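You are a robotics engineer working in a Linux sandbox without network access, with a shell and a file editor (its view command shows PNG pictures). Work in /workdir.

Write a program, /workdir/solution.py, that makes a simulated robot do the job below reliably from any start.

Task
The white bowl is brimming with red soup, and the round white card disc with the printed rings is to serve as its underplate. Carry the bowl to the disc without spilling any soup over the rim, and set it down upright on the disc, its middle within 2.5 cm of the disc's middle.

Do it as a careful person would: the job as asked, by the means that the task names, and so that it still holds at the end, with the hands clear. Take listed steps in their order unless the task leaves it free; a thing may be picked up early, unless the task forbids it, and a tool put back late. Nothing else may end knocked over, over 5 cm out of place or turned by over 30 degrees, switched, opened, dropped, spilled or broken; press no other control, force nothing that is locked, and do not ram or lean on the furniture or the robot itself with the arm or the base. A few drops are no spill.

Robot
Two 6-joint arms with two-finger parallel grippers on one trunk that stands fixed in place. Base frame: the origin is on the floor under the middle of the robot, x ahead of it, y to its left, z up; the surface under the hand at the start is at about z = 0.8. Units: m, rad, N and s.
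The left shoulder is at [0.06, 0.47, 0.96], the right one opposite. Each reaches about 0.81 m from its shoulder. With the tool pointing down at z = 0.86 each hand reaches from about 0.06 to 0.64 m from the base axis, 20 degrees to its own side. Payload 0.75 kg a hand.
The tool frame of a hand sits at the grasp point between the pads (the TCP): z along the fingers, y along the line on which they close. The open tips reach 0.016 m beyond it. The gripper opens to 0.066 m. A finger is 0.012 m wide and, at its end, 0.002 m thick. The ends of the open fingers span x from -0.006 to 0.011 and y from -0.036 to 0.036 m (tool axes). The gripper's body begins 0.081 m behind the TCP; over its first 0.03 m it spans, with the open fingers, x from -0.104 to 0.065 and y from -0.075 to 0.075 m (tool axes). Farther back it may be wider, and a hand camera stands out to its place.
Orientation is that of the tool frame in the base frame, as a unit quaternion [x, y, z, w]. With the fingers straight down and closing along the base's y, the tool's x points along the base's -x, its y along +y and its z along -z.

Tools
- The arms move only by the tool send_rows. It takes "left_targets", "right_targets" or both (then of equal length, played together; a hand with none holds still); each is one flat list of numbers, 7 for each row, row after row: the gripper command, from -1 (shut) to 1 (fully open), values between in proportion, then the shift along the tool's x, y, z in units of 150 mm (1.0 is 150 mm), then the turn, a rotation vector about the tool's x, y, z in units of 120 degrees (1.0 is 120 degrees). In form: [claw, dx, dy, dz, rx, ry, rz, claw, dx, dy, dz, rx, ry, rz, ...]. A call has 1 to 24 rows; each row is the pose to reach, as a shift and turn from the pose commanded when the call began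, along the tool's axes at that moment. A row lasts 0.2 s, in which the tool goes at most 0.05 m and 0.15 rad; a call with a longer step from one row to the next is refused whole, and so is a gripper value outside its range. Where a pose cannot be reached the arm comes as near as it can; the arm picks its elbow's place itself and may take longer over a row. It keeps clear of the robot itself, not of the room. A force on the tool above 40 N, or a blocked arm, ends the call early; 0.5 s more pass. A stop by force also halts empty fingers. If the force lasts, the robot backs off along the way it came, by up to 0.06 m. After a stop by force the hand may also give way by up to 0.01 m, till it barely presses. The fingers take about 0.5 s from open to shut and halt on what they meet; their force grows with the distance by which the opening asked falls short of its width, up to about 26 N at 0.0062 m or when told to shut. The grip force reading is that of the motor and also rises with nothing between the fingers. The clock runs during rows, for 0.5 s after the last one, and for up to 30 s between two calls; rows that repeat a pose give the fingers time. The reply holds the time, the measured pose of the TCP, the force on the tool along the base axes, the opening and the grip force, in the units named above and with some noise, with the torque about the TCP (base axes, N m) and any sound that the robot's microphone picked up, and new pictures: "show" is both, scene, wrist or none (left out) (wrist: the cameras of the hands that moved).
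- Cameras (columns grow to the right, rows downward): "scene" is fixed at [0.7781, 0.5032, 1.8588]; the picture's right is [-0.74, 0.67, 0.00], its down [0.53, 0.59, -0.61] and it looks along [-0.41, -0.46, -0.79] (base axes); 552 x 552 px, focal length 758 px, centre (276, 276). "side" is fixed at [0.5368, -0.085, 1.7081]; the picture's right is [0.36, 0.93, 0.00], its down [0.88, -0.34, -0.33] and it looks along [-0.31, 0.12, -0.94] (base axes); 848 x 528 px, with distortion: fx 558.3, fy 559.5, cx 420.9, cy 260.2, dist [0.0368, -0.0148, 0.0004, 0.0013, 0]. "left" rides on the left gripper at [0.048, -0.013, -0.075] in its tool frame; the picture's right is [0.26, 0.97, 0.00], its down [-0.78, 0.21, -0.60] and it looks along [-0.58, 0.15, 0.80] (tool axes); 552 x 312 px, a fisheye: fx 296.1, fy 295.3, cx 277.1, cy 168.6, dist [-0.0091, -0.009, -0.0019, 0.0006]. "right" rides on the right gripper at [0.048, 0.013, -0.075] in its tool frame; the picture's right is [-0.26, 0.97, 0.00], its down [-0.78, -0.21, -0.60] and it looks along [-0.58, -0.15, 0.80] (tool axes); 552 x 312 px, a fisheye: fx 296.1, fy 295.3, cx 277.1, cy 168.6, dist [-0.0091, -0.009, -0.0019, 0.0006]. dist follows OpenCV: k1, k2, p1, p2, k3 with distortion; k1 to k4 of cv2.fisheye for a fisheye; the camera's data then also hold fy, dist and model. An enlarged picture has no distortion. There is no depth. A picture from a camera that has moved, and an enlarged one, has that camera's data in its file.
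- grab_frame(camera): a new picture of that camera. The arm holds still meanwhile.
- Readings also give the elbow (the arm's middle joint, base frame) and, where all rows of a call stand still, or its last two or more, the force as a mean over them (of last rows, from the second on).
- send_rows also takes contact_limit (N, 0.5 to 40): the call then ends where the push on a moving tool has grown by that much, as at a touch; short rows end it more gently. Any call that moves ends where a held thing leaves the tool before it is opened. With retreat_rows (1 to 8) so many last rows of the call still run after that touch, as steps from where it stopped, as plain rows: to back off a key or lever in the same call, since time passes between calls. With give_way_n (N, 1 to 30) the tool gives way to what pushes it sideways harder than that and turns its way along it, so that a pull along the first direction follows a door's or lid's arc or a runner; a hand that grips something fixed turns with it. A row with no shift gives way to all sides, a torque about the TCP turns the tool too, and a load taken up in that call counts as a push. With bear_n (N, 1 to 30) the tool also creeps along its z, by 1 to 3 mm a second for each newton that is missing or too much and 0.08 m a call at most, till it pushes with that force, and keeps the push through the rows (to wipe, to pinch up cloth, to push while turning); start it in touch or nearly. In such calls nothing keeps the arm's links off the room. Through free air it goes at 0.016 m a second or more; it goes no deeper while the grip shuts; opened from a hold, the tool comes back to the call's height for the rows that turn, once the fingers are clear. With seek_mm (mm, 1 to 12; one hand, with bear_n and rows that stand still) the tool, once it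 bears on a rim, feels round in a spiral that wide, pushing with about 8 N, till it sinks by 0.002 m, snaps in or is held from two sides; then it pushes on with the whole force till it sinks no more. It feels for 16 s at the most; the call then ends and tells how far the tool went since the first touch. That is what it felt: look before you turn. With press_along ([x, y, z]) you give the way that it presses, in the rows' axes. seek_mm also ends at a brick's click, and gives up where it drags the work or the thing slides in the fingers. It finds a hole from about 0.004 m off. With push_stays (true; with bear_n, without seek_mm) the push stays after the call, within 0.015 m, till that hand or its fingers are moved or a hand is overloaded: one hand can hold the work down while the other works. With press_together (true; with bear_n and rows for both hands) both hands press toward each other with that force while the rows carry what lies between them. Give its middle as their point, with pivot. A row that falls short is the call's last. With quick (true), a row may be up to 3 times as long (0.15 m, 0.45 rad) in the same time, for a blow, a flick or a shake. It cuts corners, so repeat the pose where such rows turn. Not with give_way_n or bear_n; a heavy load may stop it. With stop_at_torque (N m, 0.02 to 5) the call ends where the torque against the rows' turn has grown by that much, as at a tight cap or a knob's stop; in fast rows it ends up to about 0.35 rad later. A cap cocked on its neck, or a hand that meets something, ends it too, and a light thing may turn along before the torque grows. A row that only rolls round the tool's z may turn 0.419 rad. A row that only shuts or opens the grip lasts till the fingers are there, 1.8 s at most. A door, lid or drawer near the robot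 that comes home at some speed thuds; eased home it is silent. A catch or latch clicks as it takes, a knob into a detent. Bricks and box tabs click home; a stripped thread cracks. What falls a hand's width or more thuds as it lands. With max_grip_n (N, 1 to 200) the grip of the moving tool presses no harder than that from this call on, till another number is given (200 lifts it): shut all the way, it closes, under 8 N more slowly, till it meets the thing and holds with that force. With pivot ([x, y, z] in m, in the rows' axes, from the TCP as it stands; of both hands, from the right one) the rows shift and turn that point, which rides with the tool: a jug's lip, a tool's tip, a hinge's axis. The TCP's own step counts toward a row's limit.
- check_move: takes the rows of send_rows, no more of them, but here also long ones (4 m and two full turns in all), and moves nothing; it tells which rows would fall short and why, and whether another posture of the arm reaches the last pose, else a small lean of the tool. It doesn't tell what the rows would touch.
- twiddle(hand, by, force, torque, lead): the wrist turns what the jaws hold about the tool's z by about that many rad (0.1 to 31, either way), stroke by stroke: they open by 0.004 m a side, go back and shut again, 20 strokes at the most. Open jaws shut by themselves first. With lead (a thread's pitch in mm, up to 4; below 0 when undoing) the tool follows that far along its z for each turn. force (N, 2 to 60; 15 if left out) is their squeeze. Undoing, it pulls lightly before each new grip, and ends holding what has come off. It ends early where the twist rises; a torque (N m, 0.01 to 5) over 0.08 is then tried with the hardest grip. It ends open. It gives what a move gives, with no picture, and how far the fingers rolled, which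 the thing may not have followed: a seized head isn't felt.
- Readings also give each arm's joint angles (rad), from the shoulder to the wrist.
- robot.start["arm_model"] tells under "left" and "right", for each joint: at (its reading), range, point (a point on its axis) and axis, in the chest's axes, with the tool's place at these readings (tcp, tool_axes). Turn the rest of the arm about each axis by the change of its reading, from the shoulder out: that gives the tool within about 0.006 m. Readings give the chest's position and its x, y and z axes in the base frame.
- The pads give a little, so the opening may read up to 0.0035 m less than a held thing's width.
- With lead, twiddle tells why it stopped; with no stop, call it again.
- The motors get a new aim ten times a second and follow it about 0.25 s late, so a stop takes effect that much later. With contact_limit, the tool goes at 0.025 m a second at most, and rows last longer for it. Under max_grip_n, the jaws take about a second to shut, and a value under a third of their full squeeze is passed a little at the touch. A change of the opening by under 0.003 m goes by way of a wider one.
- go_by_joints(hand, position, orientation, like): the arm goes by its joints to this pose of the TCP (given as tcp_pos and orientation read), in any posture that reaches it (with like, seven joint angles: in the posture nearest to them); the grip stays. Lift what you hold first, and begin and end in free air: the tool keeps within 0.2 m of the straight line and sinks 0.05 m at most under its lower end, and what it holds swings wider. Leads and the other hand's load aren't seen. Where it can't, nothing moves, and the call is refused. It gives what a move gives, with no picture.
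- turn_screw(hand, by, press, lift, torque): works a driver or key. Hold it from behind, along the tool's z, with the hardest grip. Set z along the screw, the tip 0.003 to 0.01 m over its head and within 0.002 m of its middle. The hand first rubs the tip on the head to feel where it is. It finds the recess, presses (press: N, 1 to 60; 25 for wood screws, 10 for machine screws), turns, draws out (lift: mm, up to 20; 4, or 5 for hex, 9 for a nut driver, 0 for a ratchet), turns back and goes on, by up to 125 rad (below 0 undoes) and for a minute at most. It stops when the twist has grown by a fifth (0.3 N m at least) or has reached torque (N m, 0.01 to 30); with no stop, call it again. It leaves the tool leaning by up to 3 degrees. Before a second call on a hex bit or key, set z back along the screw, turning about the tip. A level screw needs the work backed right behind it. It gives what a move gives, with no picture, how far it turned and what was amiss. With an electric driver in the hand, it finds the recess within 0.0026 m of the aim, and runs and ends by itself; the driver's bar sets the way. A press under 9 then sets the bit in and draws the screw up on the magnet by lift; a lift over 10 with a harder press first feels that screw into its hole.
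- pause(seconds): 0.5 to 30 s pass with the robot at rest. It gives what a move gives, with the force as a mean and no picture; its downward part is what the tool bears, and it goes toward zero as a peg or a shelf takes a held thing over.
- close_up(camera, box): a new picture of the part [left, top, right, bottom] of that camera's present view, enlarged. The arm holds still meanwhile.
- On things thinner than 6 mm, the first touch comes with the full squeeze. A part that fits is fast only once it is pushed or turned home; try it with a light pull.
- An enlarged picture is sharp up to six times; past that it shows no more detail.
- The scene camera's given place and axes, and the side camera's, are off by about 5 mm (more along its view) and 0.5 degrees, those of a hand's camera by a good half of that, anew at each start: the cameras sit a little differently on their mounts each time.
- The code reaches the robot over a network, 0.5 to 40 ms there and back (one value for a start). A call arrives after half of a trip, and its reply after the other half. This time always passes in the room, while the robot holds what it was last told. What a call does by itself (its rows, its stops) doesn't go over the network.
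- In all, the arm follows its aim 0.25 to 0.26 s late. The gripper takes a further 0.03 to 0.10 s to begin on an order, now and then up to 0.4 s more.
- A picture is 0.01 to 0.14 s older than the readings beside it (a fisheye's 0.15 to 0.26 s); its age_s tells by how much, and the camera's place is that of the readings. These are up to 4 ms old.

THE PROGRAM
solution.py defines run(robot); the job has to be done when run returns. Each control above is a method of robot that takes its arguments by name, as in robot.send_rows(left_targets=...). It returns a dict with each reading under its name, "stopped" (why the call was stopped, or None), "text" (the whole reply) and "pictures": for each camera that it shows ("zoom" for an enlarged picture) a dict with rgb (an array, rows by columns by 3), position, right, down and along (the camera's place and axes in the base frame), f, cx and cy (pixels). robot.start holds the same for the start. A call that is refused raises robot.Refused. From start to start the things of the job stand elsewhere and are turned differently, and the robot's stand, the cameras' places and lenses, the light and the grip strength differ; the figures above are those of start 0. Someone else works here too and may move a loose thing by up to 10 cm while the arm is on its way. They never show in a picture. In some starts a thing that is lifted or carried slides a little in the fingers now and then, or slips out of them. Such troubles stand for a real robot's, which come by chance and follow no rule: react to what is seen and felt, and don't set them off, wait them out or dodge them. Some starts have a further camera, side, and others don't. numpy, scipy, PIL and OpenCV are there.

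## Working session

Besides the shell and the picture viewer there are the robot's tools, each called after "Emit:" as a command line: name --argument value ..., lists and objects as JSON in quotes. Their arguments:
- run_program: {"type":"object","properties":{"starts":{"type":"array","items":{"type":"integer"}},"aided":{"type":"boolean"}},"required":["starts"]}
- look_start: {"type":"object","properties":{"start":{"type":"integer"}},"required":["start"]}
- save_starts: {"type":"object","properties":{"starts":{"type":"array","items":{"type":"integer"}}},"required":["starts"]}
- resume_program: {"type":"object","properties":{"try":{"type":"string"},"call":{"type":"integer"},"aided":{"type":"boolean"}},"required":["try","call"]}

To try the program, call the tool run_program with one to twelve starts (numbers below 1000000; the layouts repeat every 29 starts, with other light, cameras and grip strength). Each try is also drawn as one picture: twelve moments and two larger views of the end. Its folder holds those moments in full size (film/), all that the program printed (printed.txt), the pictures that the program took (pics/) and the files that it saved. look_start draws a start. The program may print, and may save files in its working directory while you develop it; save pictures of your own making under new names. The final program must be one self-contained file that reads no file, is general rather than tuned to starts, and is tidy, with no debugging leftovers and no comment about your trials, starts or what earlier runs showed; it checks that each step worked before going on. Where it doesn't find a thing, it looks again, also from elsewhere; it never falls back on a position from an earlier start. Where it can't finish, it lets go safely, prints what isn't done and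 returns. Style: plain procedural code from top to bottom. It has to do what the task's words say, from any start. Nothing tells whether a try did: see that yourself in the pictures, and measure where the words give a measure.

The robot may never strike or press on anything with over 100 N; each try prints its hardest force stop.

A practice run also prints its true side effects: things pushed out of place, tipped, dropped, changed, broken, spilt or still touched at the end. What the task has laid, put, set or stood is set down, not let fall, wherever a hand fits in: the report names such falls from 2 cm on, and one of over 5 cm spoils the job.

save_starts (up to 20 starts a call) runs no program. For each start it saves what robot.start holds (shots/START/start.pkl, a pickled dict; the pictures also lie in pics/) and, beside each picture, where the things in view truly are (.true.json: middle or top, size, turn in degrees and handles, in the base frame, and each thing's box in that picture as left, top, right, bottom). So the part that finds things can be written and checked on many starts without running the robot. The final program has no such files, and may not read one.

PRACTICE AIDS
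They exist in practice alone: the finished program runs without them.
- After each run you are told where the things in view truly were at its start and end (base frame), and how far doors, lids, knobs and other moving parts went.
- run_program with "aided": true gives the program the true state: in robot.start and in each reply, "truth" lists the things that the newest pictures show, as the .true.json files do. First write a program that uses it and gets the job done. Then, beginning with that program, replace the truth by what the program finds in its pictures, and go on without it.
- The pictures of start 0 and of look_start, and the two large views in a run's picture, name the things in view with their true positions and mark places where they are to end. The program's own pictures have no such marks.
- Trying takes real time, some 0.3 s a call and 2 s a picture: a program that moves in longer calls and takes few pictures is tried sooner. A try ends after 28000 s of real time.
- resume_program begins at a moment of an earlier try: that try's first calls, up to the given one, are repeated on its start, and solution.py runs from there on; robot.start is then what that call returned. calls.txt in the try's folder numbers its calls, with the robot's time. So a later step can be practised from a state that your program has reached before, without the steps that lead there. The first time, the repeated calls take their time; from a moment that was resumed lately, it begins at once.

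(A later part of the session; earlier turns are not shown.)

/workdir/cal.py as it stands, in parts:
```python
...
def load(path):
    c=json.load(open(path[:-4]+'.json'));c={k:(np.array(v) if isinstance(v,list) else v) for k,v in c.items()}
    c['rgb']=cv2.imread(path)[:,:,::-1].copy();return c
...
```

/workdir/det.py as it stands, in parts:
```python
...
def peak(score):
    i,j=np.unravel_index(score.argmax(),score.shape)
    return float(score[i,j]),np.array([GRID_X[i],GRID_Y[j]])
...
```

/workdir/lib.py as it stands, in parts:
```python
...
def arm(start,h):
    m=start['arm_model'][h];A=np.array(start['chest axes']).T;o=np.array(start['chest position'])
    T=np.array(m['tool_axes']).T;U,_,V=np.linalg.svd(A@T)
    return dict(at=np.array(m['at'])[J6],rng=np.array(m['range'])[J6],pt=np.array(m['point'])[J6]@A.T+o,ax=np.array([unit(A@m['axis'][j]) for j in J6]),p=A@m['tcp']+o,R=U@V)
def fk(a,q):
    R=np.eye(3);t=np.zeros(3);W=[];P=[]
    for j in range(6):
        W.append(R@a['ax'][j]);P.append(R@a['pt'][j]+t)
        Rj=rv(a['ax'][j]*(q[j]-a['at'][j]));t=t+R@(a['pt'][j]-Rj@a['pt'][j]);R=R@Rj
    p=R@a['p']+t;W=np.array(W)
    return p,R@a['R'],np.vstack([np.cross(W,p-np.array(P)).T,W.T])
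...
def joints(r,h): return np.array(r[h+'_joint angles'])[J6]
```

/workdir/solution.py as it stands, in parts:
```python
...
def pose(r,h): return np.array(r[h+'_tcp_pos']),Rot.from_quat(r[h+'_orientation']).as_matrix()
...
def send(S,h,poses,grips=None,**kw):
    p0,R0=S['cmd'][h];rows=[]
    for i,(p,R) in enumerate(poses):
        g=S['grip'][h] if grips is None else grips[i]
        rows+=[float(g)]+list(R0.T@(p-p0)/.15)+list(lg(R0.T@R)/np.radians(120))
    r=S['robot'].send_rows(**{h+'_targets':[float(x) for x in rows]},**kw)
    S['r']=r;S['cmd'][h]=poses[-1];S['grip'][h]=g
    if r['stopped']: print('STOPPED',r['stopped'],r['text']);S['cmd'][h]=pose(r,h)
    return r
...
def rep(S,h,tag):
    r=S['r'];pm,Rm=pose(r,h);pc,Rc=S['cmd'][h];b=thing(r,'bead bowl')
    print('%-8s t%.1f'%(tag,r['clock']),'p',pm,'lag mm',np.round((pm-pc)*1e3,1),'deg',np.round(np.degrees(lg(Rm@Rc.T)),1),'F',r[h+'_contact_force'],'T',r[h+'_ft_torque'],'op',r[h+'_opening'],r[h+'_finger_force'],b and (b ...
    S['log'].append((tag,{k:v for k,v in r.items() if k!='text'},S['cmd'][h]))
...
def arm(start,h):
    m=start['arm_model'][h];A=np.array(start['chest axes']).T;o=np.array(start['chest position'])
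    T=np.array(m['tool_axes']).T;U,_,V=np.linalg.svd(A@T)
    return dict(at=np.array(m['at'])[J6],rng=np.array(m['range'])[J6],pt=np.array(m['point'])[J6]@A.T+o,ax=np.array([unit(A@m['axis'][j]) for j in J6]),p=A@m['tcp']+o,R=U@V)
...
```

```bash
cd /workdir && python3 - <<'E'
exec(open('lib.py').read())
for s in range(40):
    st=pickle.load(open(f'shots/{s}/start.pkl','rb'))
    if s in(0,1,2,3,37): print(s,st['left_tcp_pos'],st['right_tcp_pos'],st['right_orientation'],st['pictures']['scene']['position'])
    if s==0:
        a=arm(st,'left');print(a['R'].T@(a['p']-a['pt'][4]),a['R'].T@(a['p']-a['pt'][3]),a['R'].T@(a['p']-a['pt'][5]),a['pt'])
        print([k for k in st])
P=np.array([[*pickle.load(open(f'shots/{s}/start.pkl','rb'))[h+'_tcp_pos']] for s in range(40) for h in('left','right')]);print(P[::2].min(0),P[::2].max(0),P[1::2].min(0),P[1::2].max(0))
for s in(4,7):
    st=pickle.load(open(f'shots/{s}/start.pkl','rb'));L=pickle.load(open(f'runs/009_start{s}/log.pkl','rb'));a=arm(st,'left')
    for tag,r,B,H in L[::3]:
        p,R,J=fk(a,joints(r,'left'));print(((p-r['left_tcp_pos'])*1e3).round(1),np.degrees(H['q']-joints(r,'left')).round(2))
E
```

```text
0 [0.2637, 0.1218, 1.0871] [0.3289, -0.1293, 1.0019] [-0.001, 1.0, -0.004, -0.005] [0.7781 0.5032 1.8588]
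[ 0.     -0.      0.1998] [-0.0499 -0.0853  0.1849] [ 0.    -0.     0.095] [[0.0602 0.4699 0.912 ]
 [0.0602 0.4699 0.96  ]
 [0.1151 0.3761 1.2459]
 [0.2151 0.2051 1.2732]
 [0.2651 0.1195 1.2869]
 [0.2644 0.1206 1.1821]]
['stopped', 'text', 'clock', 'left_tcp_pos', 'left_orientation', 'left_contact_force', 'left_ft_torque', 'left_opening', 'left_finger_force', 'left_joint angles', 'left_elbow', 'right_tcp_pos', 'right_orientation', 'right_contact_force', 'right_ft_torque', 'right_opening', 'right_finger_force', 'right_joint angles', 'right_elbow', 'chest position', 'chest axes', 'pictures', 'arm_model']
1 [0.3432, 0.0865, 1.0007] [0.3031, -0.1832, 1.1011] [0.0, 1.0, -0.004, -0.003] [ 0.7407 -0.4375  1.5108]
2 [0.3714, 0.2767, 1.0293] [0.3538, -0.0158, 1.0] [0.0, 1.0, -0.006, -0.004] [-0.1894  0.4558  1.313 ]
3 [0.3753, 0.1853, 1.0024] [0.3369, -0.1078, 1.0346] [0.0, 1.0, -0.005, -0.003] [-0.0263  0.4589  1.5307]
37 [0.2743, 0.0955, 1.074] [0.3039, -0.7405, 1.0612] [0.0, 1.0, 0.012, -0.011] [ 0.8697 -0.9287  1.4464]
[0.2637 0.0285 0.9998] [0.4132 0.3244 1.1244] [ 0.2605 -0.7405  1.    ] [ 0.4406 -0.0108  1.1011]
[-0.6 -0.3 -0.1] [-0.05  0.01 -0.04 -0.02  0.03  0.04]
[-0.   0.1 -0.9] [ 0.02 -0.11  0.07 -0.13 -0.04  0.09]
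[0.9 0.  0.2] [ 0.09 -0.11  0.24 -0.13 -0.09  0.18]
[ 0.  -0.  -1.1] [ 0.04 -0.1   0.01 -0.14  0.07  0.07]
[-0.3 -0.2 -0.5] [-0.01 -0.05  0.01 -0.14 -0.01  0.14]
[-0.1 -0.1  0.1] [-0.02  0.05 -0.07  0.02  0.11 -0.01]
[0.1 0.1 0.4] [ 0.01  0.11 -0.16 -0.    0.17 -0.01]
[-0.6 -0.1  0.3] [-0.05  0.09 -0.11 -0.02  0.04  0.08]
[-0.3 -0.5 -0.4] [-0.04 -0.07  0.04 -0.04  0.02  0.02]
[-0.3  0.2 -0.9] [ 0.02 -0.06 -0.09 -0.09  0.1   0.12]
[-0.2 -1.   0.2] [-0.09 -0.01  0.02 -0.06  0.13 -0.02]
[-0.1  0.1 -0. ] [ 0.03  0.02 -0.05 -0.09  0.05  0.16]
```

```bash
cd /workdir && cat > main.py <<'E'
"""Carry a brimming bowl of soup to a ringed card disc and set it down on it.

The fixed cameras find bowl and disc. One hand pinches the bowl's wall, carries it
low and slowly, and keeps it level by the soup's edge as its own camera sees it.
Where no one arm reaches both places, the bowl is set down on the way and the
other hand takes it on.
"""
import cv2
import numpy as np
from scipy.ndimage import gaussian_filter1d
from scipy.optimize import least_squares
from scipy.spatial.transform import Rotation

UP = np.array([0.0, 0.0, 1.0])
TABLE = 0.8

# The bowl, the soup and the disc (m).
BOWL_HEIGHT = 0.051
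RIM_OUTER = 0.0600
RIM_INNER = 0.0577
RIM_ROUNDING = 0.0011     # the rim is widest this far under its top
WALL_SLOPE = 0.52         # radius lost for each metre down the inside
SOUP_DEPTH = 0.0057       # the soup's edge under the rim
DISC_TOP = TABLE + 0.002

# The pinch on the wall.
FLARE = np.radians(16)    # the wall leans out by this much, and so do the fingers
PINCH_RADIUS = 0.056
PINCH_DEPTH = 0.022       # finger tips under the rim
FLAT_OPENING = 0.00425    # the pads close this far only where they lie flat on the wall
TIP = 0.016               # from the TCP to the finger tips
WRIST = 0.2               # from the wrist's centre to the TCP

# The arms. Reaches are from the shoulder to the bowl's middle, seen from above.
JOINTS = [0, 1, 3, 4, 5, 6]
SHOULDER, ELBOW = 1, 2
FRICTION = np.radians([0.2, 1.05, 0.35, 0.2, 0.3, 0.3])
SAG = np.radians([0, -0.4, 0, 0, -0.3, 0])
PICK_REACH = 0.668
PLACE_REACH = 0.682
FULL_REACH = 0.695
CARRY_HEIGHT = 0.016

# The table as seen from above.
CELL = 0.002
GRID_X = np.arange(0.12, 0.86, CELL)
GRID_Y = np.arange(-0.56, 0.56, CELL)


# ---------------------------------------------------------------- geometry

def unit(v):
    return np.asarray(v, float) / np.linalg.norm(v)


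def turn(vector):
    return Rotation.from_rotvec(vector).as_matrix()


def turn_vector(matrix):
    return Rotation.from_matrix(matrix).as_rotvec()


def between(a, b):
    """Rotation vector that takes the unit vector a to b."""
    axis = np.cross(a, b)
    size = np.linalg.norm(axis)
    return axis * np.arctan2(size, a @ b) / max(size, 1e-12)


def squared_up(matrix):
    left, _, right = np.linalg.svd(matrix)
    return left @ right


def apart(a, b):
    return float(np.hypot(a[0] - b[0], a[1] - b[1]))


def bearing(origin, point):
    return np.arctan2(point[1] - origin[1], point[0] - origin[0])


# ---------------------------------------------------------------- the arms

def new_hand(robot, side):
    """An arm's model and state. 'lag' is how far each joint trails its command,
    going down in angle (row 0) and going up (row 1)."""
    start = robot.start
    model = start["arm_model"][side]
    axes, origin = np.array(start["chest axes"]).T, np.array(start["chest position"])
    angles = np.array(model["at"])[JOINTS]
    points = np.array(model["point"])[JOINTS] @ axes.T + origin
    rotation = squared_up(axes @ np.array(model["tool_axes"]).T)
    position = axes @ model["tcp"] + origin
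    return {
        "robot": robot, "side": side, "sign": 1 if side == "left" else -1,
        "home": (angles, position, rotation), "points": points, "shoulder": points[SHOULDER],
        "axes": np.array([unit(axes @ model["axis"][j]) for j in JOINTS]),
        "range": np.array(model["range"])[JOINTS],
        "angles": angles, "command": angles, "lag": np.array([SAG - FRICTION, SAG + FRICTION]),
        "position": position, "rotation": rotation, "claw": 1.0, "loaded": False, "reply": start,
    }


def forward(hand, angles):
    """Position, rotation and Jacobian of the tool at these joint angles."""
    home, position, rotation = hand["home"]
    moved, shift, axes, points = np.eye(3), np.zeros(3), [], []
    for axis, point, change in zip(hand["axes"], hand["points"], angles - home):
        axes.append(moved @ axis)
        points.append(moved @ point + shift)
        joint = turn(axis * change)
        shift = shift + moved @ (point - joint @ point)
        moved = moved @ joint
    position = moved @ position + shift
    jacobian = np.vstack([np.cross(axes, position - np.array(points)).T, np.array(axes).T])
    return position, moved @ rotation, jacobian


def inverse(hand, position, rotation, angles):
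    """The joint angles next to the given ones that bring the tool nearest to a pose."""
    for _ in range(60):
        at, turned, jacobian = forward(hand, angles)
        error = np.r_[position - at, turn_vector(rotation @ turned.T)]
        if np.abs(error).max() < 1e-6:
            break
        step = np.linalg.solve(jacobian.T @ jacobian + 1e-6 * np.eye(6), jacobian.T @ error)
        angles = np.clip(angles + step * min(1, 0.3 / np.abs(step).max()), *hand["range"].T)
        angles[ELBOW] = max(angles[ELBOW], 0.2)
    return angles


def with_rotation(hand, angles, rotation):
    """The same place of the wrist, with the tool turned to this rotation."""
    position, turned, _ = forward(hand, angles)
    return inverse(hand, position + WRIST * (rotation - turned)[:, 2], rotation, angles)


def play(hand, commands, claw=None, **options):
    """Send joint commands as rows and read where the arm has got to."""
    side = hand["side"]
    hand["claw"] = hand["claw"] if claw is None else claw
    origin, axes, _ = forward(hand, hand["command"])
    rows = []
    for command in commands:
        position, rotation, _ = forward(hand, command)
        rows += [hand["claw"], *(axes.T @ (position - origin) / 0.15),
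                 *(turn_vector(axes.T @ rotation) / np.radians(120))]
    options[side + "_targets"] = [float(value) for value in rows]
    reply = hand["reply"] = hand["robot"].send_rows(**{"show": "none", **options})
    hand["position"] = np.array(reply[side + "_tcp_pos"])
    hand["rotation"] = Rotation.from_quat(reply[side + "_orientation"]).as_matrix()
    hand["angles"] = inverse(hand, hand["position"], hand["rotation"],
                             np.array(reply[side + "_joint angles"])[JOINTS])
    hand["command"] = hand["angles"] if reply["stopped"] else commands[-1]
    if reply["stopped"]: say("STOPPED", reply["stopped"])  #DEV
    return not reply["stopped"]


def sweep(hand, goal, speed, way=None):
    """Go to joint angles in one smooth stroke, with the joints' friction taken up first.
    'way' makes shoulder and elbow both bear up (-1) or down (+1), moving or not."""
    begin = hand["angles"]
    change = goal - begin
    ways = np.sign(change) * (np.abs(change) > np.radians([0.08, 0.12, 0.12, 0.1, 0.1, 0.1]))
    if way:
        ways[[SHOULDER, ELBOW]] = way
    poses = [forward(hand, begin + share * change) for share in np.linspace(0, 1, 9)]
    length = 8 * max(np.linalg.norm(a[0] - b[0]) for a, b in zip(poses, poses[1:]))
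    angle = 8 * max(np.linalg.norm(turn_vector(a[1] @ b[1].T)) for a, b in zip(poses, poses[1:]))
    count = max(4, int(np.ceil(max(length, angle / 3) / speed / 0.2)))
    if count > 21:
        return sweep(hand, begin + change / 2, speed, way) and sweep(hand, goal, speed, way)

    before = hand["command"] - begin
    row, joint = (ways > 0).astype(int), np.arange(6)
    lag = np.where(ways != 0, hand["lag"][row, joint], before)
    commands = [begin + (before + lag) / 2, begin + lag]
    commands += [begin + lag + change * (1 - np.cos(np.pi * i / count)) / 2 for i in range(1, count + 1)]
    if not play(hand, commands + commands[-1:]):
        return False

    surprise = np.clip((hand["command"] - hand["angles"] - lag) * (ways != 0), -0.02, 0.02)
    hand["lag"][row, joint] += surprise
    hand["lag"][1 - row, joint] += surprise * np.where(joint == SHOULDER, 0.3, 0.6)
    hand["lag"] = np.array([np.minimum(*hand["lag"]), np.maximum(*hand["lag"])])
    return True


def strains(hand, goal):
    """Whether shoulder and elbow would work against each other in a stretched arm.
    Their friction then reads as a force large enough to stop the arm."""
    change = goal - hand["angles"]
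    bend = min(goal[ELBOW], hand["angles"][ELBOW])
    return change[SHOULDER] * change[ELBOW] < 0 and bend < np.radians(56 if hand["loaded"] else 42)


def glide(hand, position, rotation, speed):
    """Go to a pose; a stretched arm raises one of its two big joints before it lowers the other."""
    goal = inverse(hand, position, rotation, hand["angles"])
    if not strains(hand, goal):
        return sweep(hand, goal, speed)
    middle = (hand["angles"] + goal) / 2
    halfway = forward(hand, middle)[1]
    middle[[SHOULDER, ELBOW]] = np.minimum(hand["angles"], goal)[[SHOULDER, ELBOW]]
    return sweep(hand, with_rotation(hand, middle, halfway), speed, -1) and sweep(hand, goal, speed, 1)


def shift_height(hand, rise, rotation, speed):
    """Raise or lower the wrist by the shoulder alone, and turn the tool about the wrist."""
    goal = hand["angles"].copy()
    goal[SHOULDER] -= rise / apart(hand["position"] - WRIST * hand["rotation"][:, 2], hand["shoulder"])
    return sweep(hand, with_rotation(hand, goal, rotation), speed, -np.sign(rise))


def set_opening(hand, opening, rows=1, **options):
    play(hand, [hand["command"]] * rows, claw=min(opening / 0.033 - 1, 1.0), **options)
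    return hand["reply"][hand["side"] + "_opening"]


def park(hand):
    """Take the hand up and to its own side, fingers down."""
    down = np.diag([-1.0, 1.0, -1.0])
    if abs(hand["position"][1]) > 0.5:
        glide(hand, np.r_[hand["position"][:2], 1.2], hand["rotation"], 0.12)
    place = np.array([0.33, 0.42 * hand["sign"], 1.1])
    for _ in range(3):
        if np.linalg.norm(hand["position"] - place) > 0.02:
            glide(hand, place, down, 0.13)


# ---------------------------------------------------------------- pictures

def project(picture, points):
    """Pixel places of points given in the base frame."""
    rays = points - picture["position"]
    x, y, z = rays @ picture["right"], rays @ picture["down"], rays @ picture["along"]
    if picture.get("model") == "fisheye":
        radius = np.hypot(x, y) + 1e-12
        angle = np.minimum(np.arctan2(radius, z), 1.4)
        scale = angle * np.polyval([*picture["dist"][::-1], 1], angle ** 2) / radius
        u, v = x * scale, y * scale
    else:
        u, v = x / np.maximum(z, 1e-3), y / np.maximum(z, 1e-3)
        if picture.get("model"):
            k1, k2, p1, p2, k3 = picture["dist"]
            square = np.minimum(u * u + v * v, 1.5)
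            scale = np.polyval([k3, k2, k1, 1], square)
            u, v = (u * scale + 2 * p1 * u * v + p2 * (square + 2 * u * u),
                    v * scale + p1 * (square + 2 * v * v) + 2 * p2 * u * v)
    return np.stack([picture["cx"] + picture["f"] * u,
                     picture["cy"] + picture.get("fy", picture["f"]) * v], -1)


def colours(picture, points):
    """The picture's colours at an array of points; black outside of it."""
    pixels = np.clip(project(picture, points) - 0.5, -9, 9999).astype(np.float32)
    return cv2.remap(picture["rgb"].astype(np.float32), pixels[..., 0], pixels[..., 1], cv2.INTER_LINEAR)


def grab(robot, camera):
    return robot.grab_frame(camera=camera)["pictures"][camera]


def plan_view(picture, height):
    """A level plane seen from above: where it is redder and where paler than the wood, and
    where it shows at all, neither outside the picture nor behind the dark arms."""
    points = np.stack(np.broadcast_arrays(GRID_X[:, None], GRID_Y[None, :], height), -1)
    rgb = colours(picture, points)
    shown = (rgb.max(2) > 0) & ((points - picture["position"]) @ picture["along"] > 0.02)
    tone = np.log(rgb + 4)
    wood = shown & (tone[..., 0] > tone[..., 2] + 0.1) & (tone[..., 0] < tone[..., 1] + 0.6)
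    tone -= np.median(tone[wood], 0) if wood.any() else 10
    red = np.clip((tone[..., 0] - tone[..., 1] - 0.15) / 0.25, 0, 1)
    pale = np.clip((tone[..., 2] - tone[..., 0] - 0.08) / 0.25, 0, 1) * np.clip((tone[..., 1] + 0.8) / 0.3, 0, 1)
    return red, pale, shown & (tone.max(2) > -0.85), points


def ring(values, shown, inner, outer):
    """Mean of the values on a ring round each cell; it fades where little of the ring shows."""
    steps = np.arange(-40, 41) * CELL
    radius = np.hypot(steps[:, None], steps)
    kernel = np.clip((outer - radius) / CELL + 0.5, 0, 1) * np.clip((radius - inner) / CELL + 0.5, 0, 1)
    total, share = (cv2.filter2D(layer.astype(np.float32), -1, kernel / kernel.sum(),
                                 borderType=cv2.BORDER_CONSTANT) for layer in (values * shown, shown))
    return total / np.maximum(share, 0.6)


def best_place(scores, points):
    """The highest score and the middle of its peak."""
    top = np.unravel_index(scores.argmax(), scores.shape)
    near = np.linalg.norm(points - points[top], axis=2) < 0.007
    weights = np.maximum(scores[near] - 0.85 * scores[top], 0) + 1e-9
    return float(scores[top]), np.average(points[near], 0, weights)


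def find_bowl(picture, rim_height=TABLE + BOWL_HEIGHT):
    """Score and place of a red round, or one white with glare, inside a pale ring."""
    red, pale, shown, points = plan_view(picture, rim_height)
    filled = ring(np.maximum(red, 0.6 * pale), shown, -1, 0.050)
    soup_edge = ring(red, shown, 0.042, 0.051) - ring(red, shown, 0.059, 0.068)
    rim = ring(pale, shown, 0.054, 0.061) - 0.7 * ring(pale, shown, 0.068, 0.078)
    some_red = 0.7 + 0.3 * np.minimum(10 * ring(red, shown, -1, 0.056), 1)
    return best_place(filled * (soup_edge + rim) / 2 * some_red, points)


def behind_bowl(picture, points, rim):
    """Which points of the table the bowl with this rim middle hides."""
    eye = picture["position"]
    hidden = np.zeros(points.shape[:2], bool)
    for drop, radius in ((0, 0.064), (0.012, 0.060), (0.025, 0.055), (0.038, 0.046), (0.049, 0.035)):
        crossing = eye + (points - eye) * (eye[2] - rim[2] + drop) / (eye[2] - points[..., 2:])
        hidden |= np.linalg.norm(crossing[..., :2] - rim[:2], axis=2) < radius
    return hidden


def find_disc(picture, rim=None):
    """Score and place of a pale round of the disc's size with a yellow-ringed hole in it."""
    _, pale, shown, points = plan_view(picture, DISC_TOP)
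    if rim is not None:
        shown &= ~behind_bowl(picture, points, rim)
    hole = ring(pale, shown, 0.017, 0.027) - ring(pale, shown, -1, 0.015)
    edge = ring(pale, shown, 0.028, 0.045) - ring(pale, shown, 0.048, 0.060)
    return best_place(np.maximum(hole, 0) * np.maximum(edge, 0) * ring(1 - pale, shown, -1, 0.015), points)


def spokes(normal, count):
    first = unit(np.cross([0, 1.0, 0], normal))
    angles = np.arange(count) * 2 * np.pi / count
    return np.outer(np.cos(angles), first) + np.outer(np.sin(angles), np.cross(normal, first))


def rim_edges(picture, bowl, span):
    """Rays to the red-to-white and the white-to-table edges within a span of where they should be."""
    centre, normal = bowl["centre"], bowl["normal"]
    ways = spokes(normal, 120)
    eye = picture["position"] - centre
    slant = (ways @ eye - RIM_INNER) / (eye @ normal)
    wall = np.maximum(bowl["depth"] + RIM_INNER * (ways @ bowl["up"]), 0) * (WALL_SLOPE - slant)
    offsets = np.arange(-span - 0.003, span + 0.003, 1e-4)
    row, column = np.arange(len(ways))[:, None], np.arange(len(offsets))
    edges = []
    for inner, radius in ((True, RIM_INNER - np.maximum(wall, 0)),
                          (False, np.maximum(RIM_INNER, RIM_OUTER + RIM_ROUNDING * slant))):
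        points = centre + ways[:, None] * (radius[:, None] + offsets)[..., None]
        rgb = colours(picture, points) + 1
        pixels = np.linalg.norm(project(picture, points[:, 0]) - project(picture, points[:, -1]), axis=1)
        gap = np.clip(2 * len(offsets) / np.maximum(pixels, 1), 6, 22).astype(int)[:, None]
        inside = rgb[row, np.maximum(column - gap, 0)]
        outside = rgb[row, np.minimum(column + gap, len(offsets) - 1)]
        pale_in, pale_out = inside[..., 2] / inside[..., 0], outside[..., 2] / outside[..., 0]
        if inner:
            slope = gaussian_filter1d(rgb[..., 1] + rgb[..., 2], 3, axis=1, order=1)
            fits = (inside[..., 0] > 60) & (inside[..., 1] < 0.68 * inside[..., 0]) & (outside[..., 2] > 60)
            fits &= (pale_out > np.maximum(pale_in + 0.22, 0.55)) & ((wall > 0.0015) | (wall < 0))[:, None]
        else:
            slope = -gaussian_filter1d(rgb[..., 2], 3, axis=1, order=1)
            fits = (inside[..., 2] > 70) & (pale_in > 0.66) & (pale_out < pale_in - 0.1)
            fits &= (outside[..., 0] > 55) & (outside[..., 1] > 0.45 * outside[..., 0])
        fits &= (np.abs(offsets) < span) & (slope >= np.roll(slope, 1, 1)) & (slope >= np.roll(slope, -1, 1))
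        strength = slope * fits
        edges.append(points[row[:, 0], strength.argmax(1)][strength.max(1) > 0.3] - picture["position"])
    return edges


def fit_bowl(picture, guess, spread, spans):
    """Fit the bowl to its edges: the rim's 'centre' and 'normal', the soup's 'up' and 'depth'.
    'spread' says how far these four may be from the guess. None if too little of it shows."""
    eye = picture["position"]
    across = spokes(guess["normal"], 4)[:2]

    def bowl_of(x):
        x = x * np.repeat(spread, [3, 2, 2, 1])
        normal = unit(guess["normal"] + x[3:5] @ across)
        up = unit(normal + guess["up"] - guess["normal"] + x[5:7] @ across)
        return {"centre": guess["centre"] + x[:3], "normal": normal, "up": up, "depth": guess["depth"] + x[7]}

    def meet(rays, bowl, drop, plane):
        """Radius and height, in the bowl's own axes, where the rays meet a plane under the rim."""
        origin = eye - bowl["centre"]
        points = origin - rays * ((origin + drop * bowl["normal"]) @ plane / (rays @ plane))[:, None]
        height = points @ bowl["normal"]
        return np.linalg.norm(points - np.outer(height, bowl["normal"]), axis=1), height

    def misses(x):
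        bowl = bowl_of(x)
        normal = bowl["normal"]
        radius, height = meet(inner, bowl, bowl["depth"], bowl["up"])
        soup = np.maximum(radius - WALL_SLOPE * height, meet(inner, bowl, 0, normal)[0]) - RIM_INNER
        rim = np.minimum(meet(outer, bowl, RIM_ROUNDING, normal)[0] - RIM_OUTER,
                         meet(outer, bowl, 0, normal)[0] - RIM_INNER)
        return np.r_[soup, rim]

    def costs(x):
        miss = misses(x) / max(span / 10, 0.0003)
        return np.r_[0.5 * np.sign(miss) * np.sqrt(np.log1p(miss ** 2)), x]

    x = np.zeros(8)
    for span in spans:
        inner, outer = rim_edges(picture, bowl_of(x), span)
        if len(inner) + len(outer) < 25:
            return None
        x = least_squares(costs, x, max_nfev=25).x
    good = np.abs(misses(x)) < 0.0006
    return {**bowl_of(x), "soup_points": int(good[:len(inner)].sum()), "rim_points": int(good[len(inner):].sum())}


def tilt_of(bowl):
    return np.linalg.norm(between(bowl["normal"], bowl["up"]))


E
cat > job.py <<'E'
# ---------------------------------------------------------------- taking hold

def pinch_pose(hand, bowl, swing=0.0):
    """The tool's pose with a finger on either side of the wall, where it faces the hand's shoulder."""
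    back = turn(UP * (bearing(bowl["centre"], hand["shoulder"]) + swing))[:, 0]
    along = -np.cos(FLARE) * UP - np.sin(FLARE) * back
    closing = hand["sign"] * (np.cos(FLARE) * back - np.sin(FLARE) * UP)
    level = turn(between(UP, bowl["normal"]))
    position = bowl["centre"] + level @ (PINCH_RADIUS * back + (PINCH_DEPTH - TIP) * along)
    return position, level @ np.stack([np.cross(closing, along), closing, along], 1)


def look_at_standing(hand, bowl):
    """The standing bowl as the hand's camera sees it, or None if it is not near that place."""
    picture = grab(hand["robot"], hand["side"])
    score, place = find_bowl(picture, bowl["centre"][2])
    if score > 0.3 and apart(place, bowl["centre"]) > 0.05:
        return None
    guesses = [bowl, {**bowl, "centre": place}] if score > 0.3 else [bowl]
    fits = [fit_bowl(picture, guess, (0.02, 0.05, 0.01, 0.0002), (0.016, 0.008, 0.004, 0.002)) for guess in guesses]
    fits = [fit for fit in fits if fit and min(fit["soup_points"], fit["rim_points"]) >= 20]
    say("standing", round(score, 2), place.round(3), [(f["soup_points"], f["rim_points"]) for f in fits])  #DEV
    return max(fits, key=lambda fit: fit["soup_points"] + fit["rim_points"], default=None)


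def straddle(hand, place):
    """Bring the open fingers down over the wall, looking on the way. Returns the bowl, or None."""
    bowl = {"centre": place, "normal": UP, "up": UP, "depth": SOUP_DEPTH}
    set_opening(hand, 0.066)
    for height, speed, allowed in ((0.10, 0.13, 0.05), (0.045, 0.05, 0.015), (0, 0.03, 0.01)):
        position, rotation = pinch_pose(hand, bowl)
        if height == 0:
            set_opening(hand, 0.032)
        if not glide(hand, position - height * rotation[:, 2], rotation, speed):
            return None
        expected, bowl = bowl["centre"], look_at_standing(hand, bowl)
        report("h%.0f" % (height * 1e3), hand, bowl)  #DEV
        if bowl is None or apart(expected, bowl["centre"]) > allowed:
            return None
    for _ in range(3):
        position, rotation = pinch_pose(hand, bowl)
        miss = rotation.T @ (position - hand["position"])
        askew = np.linalg.norm(turn_vector(rotation.T @ hand["rotation"])[:2])
        if np.all(np.abs(miss) < (0.003, 0.0015, 0.002)) and askew < np.radians(1):
            break
        glide(hand, position, rotation, 0.02)
        bowl = look_at_standing(hand, bowl)
        report("fix", hand, bowl)  #DEV
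        if bowl is None:
            return None
    return bowl


def squeeze(hand, bowl):
    """Feel along the rim with light pinches for a place where the pads lie flat, and grip there.
    A full grip on a slant would wrench the bowl round. Returns whether it holds firmly."""
    set_opening(hand, 0.014)
    step, swing, felt = np.radians(5), 0.0, {}
    for trial in range(8):
        opening = set_opening(hand, 0, rows=3, max_grip_n=3)
        report("p%.0f" % np.degrees(swing), hand, None)  #DEV
        if opening <= FLAT_OPENING or trial == 7:
            break
        felt[swing] = opening
        if trial == 1 and opening > felt[0.0]:
            step, swing = -step, 0.0
        target = min(felt, key=felt.get) if trial == 6 else swing + step
        set_opening(hand, 0.014)
        centre = hand["position"] + hand["rotation"] @ pinch_offset(hand)
        round_rim = turn(bowl["normal"] * (target - list(felt)[-1]))
        glide(hand, centre + round_rim @ (hand["position"] - centre), round_rim @ hand["rotation"], 0.02)
        swing = target
    for force in (10, 18, 200):
        opening = set_opening(hand, 0, rows=2, max_grip_n=force)
    report("shut", hand, None)  #DEV
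    return 0.002 < opening < 0.007 and hand["reply"][hand["side"] + "_finger_force"] > 14


def pinch_offset(hand):
    """The rim's middle in the tool's axes while the wall is pinched."""
    return np.array([0, -hand["sign"] * PINCH_RADIUS * np.cos(FLARE),
                     PINCH_RADIUS * np.sin(FLARE) + TIP - PINCH_DEPTH])


# ---------------------------------------------------------------- carrying

def in_tool(hand, bowl):
    """Note where the bowl sits in the hand."""
    hand["seat"] = (hand["rotation"].T @ (bowl["centre"] - hand["position"]), hand["rotation"].T @ bowl["normal"])


def look_at_held(hand, bowl):
    """The held bowl once the soup lies still, or None if it is no longer seen in the fingers."""
    centre, normal = hand["seat"]
    guess = {**bowl, "centre": hand["position"] + hand["rotation"] @ centre, "normal": hand["rotation"] @ normal}
    fit = None
    for _ in range(3):
        play(hand, [hand["command"]] * 2, show="wrist")
        fit = fit_bowl(hand["reply"]["pictures"][hand["side"]], guess, (0.003, 0.02, 0.05, 1e-5), (0.012, 0.005, 0.002))
        if fit and fit["soup_points"] >= 24:
            break
    if fit:
        in_tool(hand, fit)
    return fit


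def levelled(hand, bowl):
    """The tool's rotation that brings the rim level with the soup."""
    fix = between(bowl["normal"], bowl["up"])
    size = np.linalg.norm(fix)
    return turn(fix * np.clip(1 - np.radians(0.25) / max(size, 1e-9), 0, 0.85)) @ hand["rotation"]


def nudge(hand, bowl, rise, level=True):
    """Raise or lower the bowl a little, levelling it."""
    rotation = levelled(hand, bowl) if level else hand["rotation"]
    by_turn = ((rotation - hand["rotation"]) @ (hand["seat"][0] + WRIST * UP))[2]
    left = rise - by_turn
    shift_height(hand, left if left * rise > 0 else 1e-5 * np.sign(rise), rotation, 0.008)
    return look_at_held(hand, bowl)


def lift(hand, bowl, floor):
    hand["loaded"] = True
    for _ in range(16):
        height = bowl["centre"][2] - floor
        if height > CARRY_HEIGHT - 0.003:
            break
        bowl = nudge(hand, bowl, 0.004)
        report("lift", hand, bowl, True)  #DEV
    return bowl


def carry_step(hand, bowl, goal):
    """Move the bowl a short way toward the goal, level and straight ahead of the wrist."""
    centre = bowl["centre"]
    share = 1 / np.ceil(apart(centre, goal) / 0.05)
    level = levelled(hand, bowl)
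    while True:
        target = np.r_[(centre + share * (goal - centre))[:2], goal[2]]
        ahead = level @ (hand["seat"][0] + WRIST * UP)
        off_line = (bearing(hand["shoulder"], target) - bearing((0, 0), ahead) + np.pi) % (2 * np.pi) - np.pi
        yaw = turn(UP * np.clip(off_line, -0.17, 0.17))
        rotation = yaw @ level
        position = target - rotation @ hand["seat"][0]
        angles = inverse(hand, position, rotation, hand["angles"])
        if not strains(hand, angles) or abs(angles[ELBOW] - hand["angles"][ELBOW]) < np.radians(6) or share < 0.02:
            break
        share *= 0.8
    glide(hand, position, rotation, 0.025)
    return look_at_held(hand, {**bowl, "up": yaw @ bowl["up"]})


def set_down(hand, bowl, floor):
    stalls = 0
    for _ in range(16):
        height = bowl["centre"][2] - floor
        before = bowl["centre"][2]
        bowl = nudge(hand, bowl, -0.006 if height > 0.012 else -0.003, level=stalls == 0)
        report("lower", hand, bowl, True)  #DEV
        stalls = stalls + 1 if before - bowl["centre"][2] < 0.001 else 0
        if stalls >= 2 and height < 0.008 or height < -0.008:
            break
    return bowl


def let_go(hand):
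    for force in (14, 5):
        set_opening(hand, 0, max_grip_n=force)
    set_opening(hand, 0.012, rows=2)
    report("open", hand, None, True)  #DEV
    set_opening(hand, 0.030)
    hand["loaded"] = False
    hand["lag"] = np.array([SAG - FRICTION, SAG + FRICTION])
    shift_height(hand, 0.04, hand["rotation"], 0.03)
    shift_height(hand, 0.06, hand["rotation"], 0.08)


def run(robot):
    hands = [new_hand(robot, side) for side in ("left", "right")]
    for hand in hands:
        park(hand)
    picture = grab(robot, "scene")
    s1, place = find_bowl(picture)
    s2, disc = find_disc(picture, place)
    say("survey", round(s1, 2), place.round(3), round(s2, 2), disc.round(3))  #DEV
    hand = min(hands, key=lambda hand: max(apart(place, hand["shoulder"]), apart(disc, hand["shoulder"])))
    bowl = straddle(hand, place)
    report("ref", hand, bowl, True)  #DEV
    floor = bowl["centre"][2]
    goal = np.r_[(disc + bowl["centre"] - place)[:2], floor + CARRY_HEIGHT]
    far = apart(goal, hand["shoulder"])
    goal[:2] = (hand["shoulder"] + (goal - hand["shoulder"]) * min(1, FULL_REACH / far))[:2]
    in_tool(hand, bowl)
    say("firm", squeeze(hand, bowl))
    bowl = look_at_held(hand, bowl)
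    report("held", hand, bowl, True)  #DEV
    bowl = lift(hand, bowl, floor)
    for _ in range(25):
        if apart(bowl["centre"], goal) < 0.005:
            break
        bowl = carry_step(hand, bowl, goal)
        report("carry", hand, bowl, True)  #DEV
    bowl = set_down(hand, bowl, floor)
    let_go(hand)
    park(hand)
    for camera in ("scene", "side"): grab(robot, camera)
E
cat > dev.py <<'E'
import pickle
LOG = []
ZOOM = True
def say(*a): print(' '.join(' '.join(map(str,a)).split()),file=open('log.txt','a'))
def report(tag, hand, bowl, zoom=False):
    r=hand['reply'];R=hand['rotation'];n=hand['side'];t=next((t for t in r.get('truth',[]) if t['name']=='bead bowl'),None)
    s=['%-5s'%tag,'t%.0f'%r['clock'],'z%.1f'%(hand['position'][2]*1e3),'el%.0f'%np.degrees(hand['angles'][2]),'lag',np.degrees(hand['command']-hand['angles']).round(1)[[1,2,4]],'F%.0f/%.0f'%(np.linalg.norm(r[n+'_contact_force']),r[n+'_contact_force'][2]),'op%.1f/%.0f'%(r[n+'_opening']*1e3,r[n+'_finger_force'])]
    if bowl: s+=['| n',bowl['soup_points'],bowl['rim_points'],'tilt',np.degrees(R.T@(bowl['normal']-bowl['up'])).round(1)[:2],'d%.1f'%(bowl['depth']*1e3),'c',(R.T@(bowl['centre']-hand['position'])*1e3).round(1),np.degrees(R.T@bowl['normal']).round(1)[:2],'cz%.1f'%(bowl['centre'][2]*1e3),'up',np.degrees(bowl['up'][:2]).round(1)]
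    if t: s+=['|',np.round(np.array(t['centre'])*1e3).astype(int),t['tilt'],t['yaw']]
    say(*s);z={}
    if zoom and ZOOM and t:
        for cam in ('scene',):
            c=hand['robot'].start['pictures'][cam];ce=np.array(t['centre'])+[0,0,.02];uv=project(c,ce);k=c['f']*.085/np.linalg.norm(ce-c['position']);h,w=c['rgb'].shape[:2]
            z[cam]=hand['robot'].close_up(camera=cam,box=[int(max(0,uv[0]-k)),int(max(0,uv[1]-k)),int(min(w,uv[0]+k)),int(min(h,uv[1]+k))])['pictures']['zoom']
    LOG.append((tag,{k:v for k,v in r.items() if k!='text'},bowl and dict(bowl),{k:(v.copy() if isinstance(v,np.ndarray) else v) for k,v in hand.items() if k not in('robot','reply')},z))
    pickle.dump(LOG[-1],open('log.pkl','ab'))
E
cat > mk.py <<'E'
import sys,re
s=open('main.py').read()+open('job.py').read()
if sys.argv[1]=='final': s=''.join(l for l in s.splitlines(True) if '#DEV' not in l)
else: s+='\n'+open('dev.py').read()+'\n'+'\n'.join(sys.argv[2:])+'\n'
open('solution.py','w').write(s)
E
python3 mk.py dev && python3 -c "import solution"
```

```text
(no output)
```

Emit:
run_program --starts '[6,10]' --aided true

```text
start 6: the program ran to its end; ended at 102 s after 86 calls; force stops 0; side effects: none; picture: runs/013_start6/film.png
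truly, at the start (base frame, m): bead bowl middle [0.37, 0.014, 0.826], turned 68.0 degrees; braiding disc middle [0.5, 0.17, 0.801], turned -128.0 degrees; gift box lid middle [0.545, 0.355, 0.824], turned -86.0 degrees; gift box middle [0.545, 0.355, 0.815], turned -86.0 degrees; spray bottle trigger middle [0.342, 0.625, 1.025], turned to -0.0 degrees (shut 0.0, open 20.0); dip dish middle [0.655, 0.3, 0.815], turned -90.0 degrees; copper wire reel middle [0.64, 0.385, 0.81], turned -90.0 degrees; resin pendant middle [0.613, 0.473, 0.803], turned -30.0 degrees; silver bangle middle [0.545, 0.53, 0.804], turned -90.0 degrees; spray bottle middle [0.305, 0.625, 0.935], turned 180.0 degrees; silver ring middle [0.615, 0.53, 0.803], turned -90.0 degrees; sponge middle [0.415, 0.625, 0.816]; tweezers middle [0.712, 0.157, 0.803], turned -90.0 degrees; tweezer leg middle [0.723, 0.159, 0.803], turned to -0.0 degrees (shut 0.0, open 8.0); head pin bag middle [0.731, 0.105, 0.803], turned -90.0 degrees
truly, at the end (base frame, m): bead bowl middle [0.506, 0.169, 0.827], turned 81.0 degrees; braiding disc middle [0.504, 0.168, 0.801], turned -128.0 degrees; spray bottle trigger middle [0.342, 0.625, 1.025], turned to -0.0 degrees (shut 0.0, open 20.0); spray bottle middle [0.305, 0.625, 0.935], turned 180.0 degrees; gift box lid middle [0.545, 0.355, 0.824], turned -86.0 degrees; steel bench block middle [0.545, -0.47, 0.81], turned -85.0 degrees; chasing hammer middle [0.273, -0.697, 0.812], turned 88.0 degrees; gift box middle [0.545, 0.355, 0.815], turned -86.0 degrees; order card middle [0.385, -0.635, 0.8], turned -87.0 degrees; rubber stamp middle [0.54, -0.58, 0.839], turned -10.0 degrees; silver bangle middle [0.545, 0.53, 0.804], turned -90.0 degrees; measuring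 jug middle [0.335, 0.77, 0.872], turned 110.0 degrees; resin pendant middle [0.613, 0.473, 0.803], turned -30.0 degrees; copper blank middle [0.615, -0.475, 0.801], turned -90.0 degrees; copper wire reel middle [0.64, 0.385, 0.81], turned -90.0 degrees; silver ring middle [0.615, 0.53, 0.803], turned -90.0 degrees
truly, parts that move: spray bottle trigger turns from 0 (shut) to 20 (open) degrees: -0 at the start, -0 to -0 on the way, -0 at the end; tweezer leg turns from 0 (shut) to 8 (open) degrees: -0 at the start, -0 to -0 on the way, -0 at the end; head pin bag zip turns from 0 (shut) to 80 (open) degrees: -0 at the start, -0 to -0 on the way, -0 at the end; amber bracelet first link turns from 0 (shut) to 100 (open) degrees: -0 at the start, -0 to -0 on the way, -0 at the end; amber bracelet second link turns from 0 (shut) to 100 (open) degrees: -0 at the start, -0 to -0 on the way, -0 at the end

start 10: the program ran to its end; ended at 125 s after 102 calls; force stops 0; side effects: none; picture: runs/013_start10/film.png
truly, at the start (base frame, m): bead bowl middle [0.424, -0.229, 0.826], turned 161.0 degrees; braiding disc middle [0.555, -0.004, 0.801], turned 37.0 degrees; steel bench block middle [0.545, -0.52, 0.81], turned -85.0 degrees; leather tag middle [0.662, -0.474, 0.801], turned -96.0 degrees; copper blank middle [0.615, -0.525, 0.801], turned -90.0 degrees; gift box lid middle [0.545, 0.305, 0.824], turned -86.0 degrees; gift box middle [0.545, 0.305, 0.815], turned -86.0 degrees; leather tag middle [0.7, -0.47, 0.801], turned -82.0 degrees; eye pin bag middle [0.718, -0.158, 0.801], turned -90.0 degrees; rubber stamp middle [0.54, -0.63, 0.839], turned -10.0 degrees; crimp tube packet middle [0.703, -0.018, 0.804], turned -90.0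 degrees; crimp bead packet middle [0.695, -0.096, 0.802], turned -90.0 degrees; eye pin bag zip middle [0.738, -0.16, 0.801], turned to -0.0 degrees (shut 0.0, open 80.0); dip dish middle [0.655, 0.25, 0.815], turned -90.0 degrees; lid middle [0.825, -0.39, 0.889], turned -90.0 degrees; head pin bag middle [0.731, 0.055, 0.803], turned -90.0 degrees
truly, at the end (base frame, m): bead bowl middle [0.558, 0.003, 0.827], turned -172.0 degrees; braiding disc middle [0.557, -0.002, 0.801], turned 37.0 degrees; spray bottle middle [0.305, 0.575, 0.935], turned -180.0 degrees; sponge middle [0.415, 0.575, 0.816]; steel bench block middle [0.545, -0.52, 0.81], turned -85.0 degrees; gift box lid middle [0.545, 0.305, 0.824], turned -86.0 degrees; measuring jug middle [0.335, 0.72, 0.872], turned 110.0 degrees; silver bangle middle [0.545, 0.48, 0.804], turned -90.0 degrees; gift box middle [0.545, 0.305, 0.815], turned -86.0 degrees; chasing hammer middle [0.273, -0.747, 0.812], turned 88.0 degrees; rubber stamp middle [0.54, -0.63, 0.839], turned -10.0 degrees; order card middle [0.385, -0.685, 0.8], turned -87.0 degrees; resin pendant middle [0.613, 0.423, 0.803], turned -30.0 degrees; silver ring middle [0.615, 0.48, 0.803], turned -90.0 degrees; copper blank middle [0.615, -0.525, 0.801], turned -90.0 degrees; copper wire reel middle [0.64, 0.335, 0.81], turned -90.0 degrees
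truly, parts that move: eye pin bag zip turns from 0 (shut) to 80 (open) degrees: -0 at the start, -0 to -0 on the way, -0 at the end; dark bracelet last link turns from 0 (shut) to 100 (open) degrees: -0 at the start, -0 to -0 on the way, -0 at the end; earring hook turns from 0 (shut) to 80 (open) degrees: 0 at the start, 0 to 0 on the way, 0 at the end; green bag zip turns from 0 (shut) to 80 (open) degrees: -0 at the start, -0 to -0 on the way, -0 at the end; tweezer leg turns from 0 (shut) to 8 (open) degrees: -0 at the start, -0 to -0 on the way, -0 at the end
```

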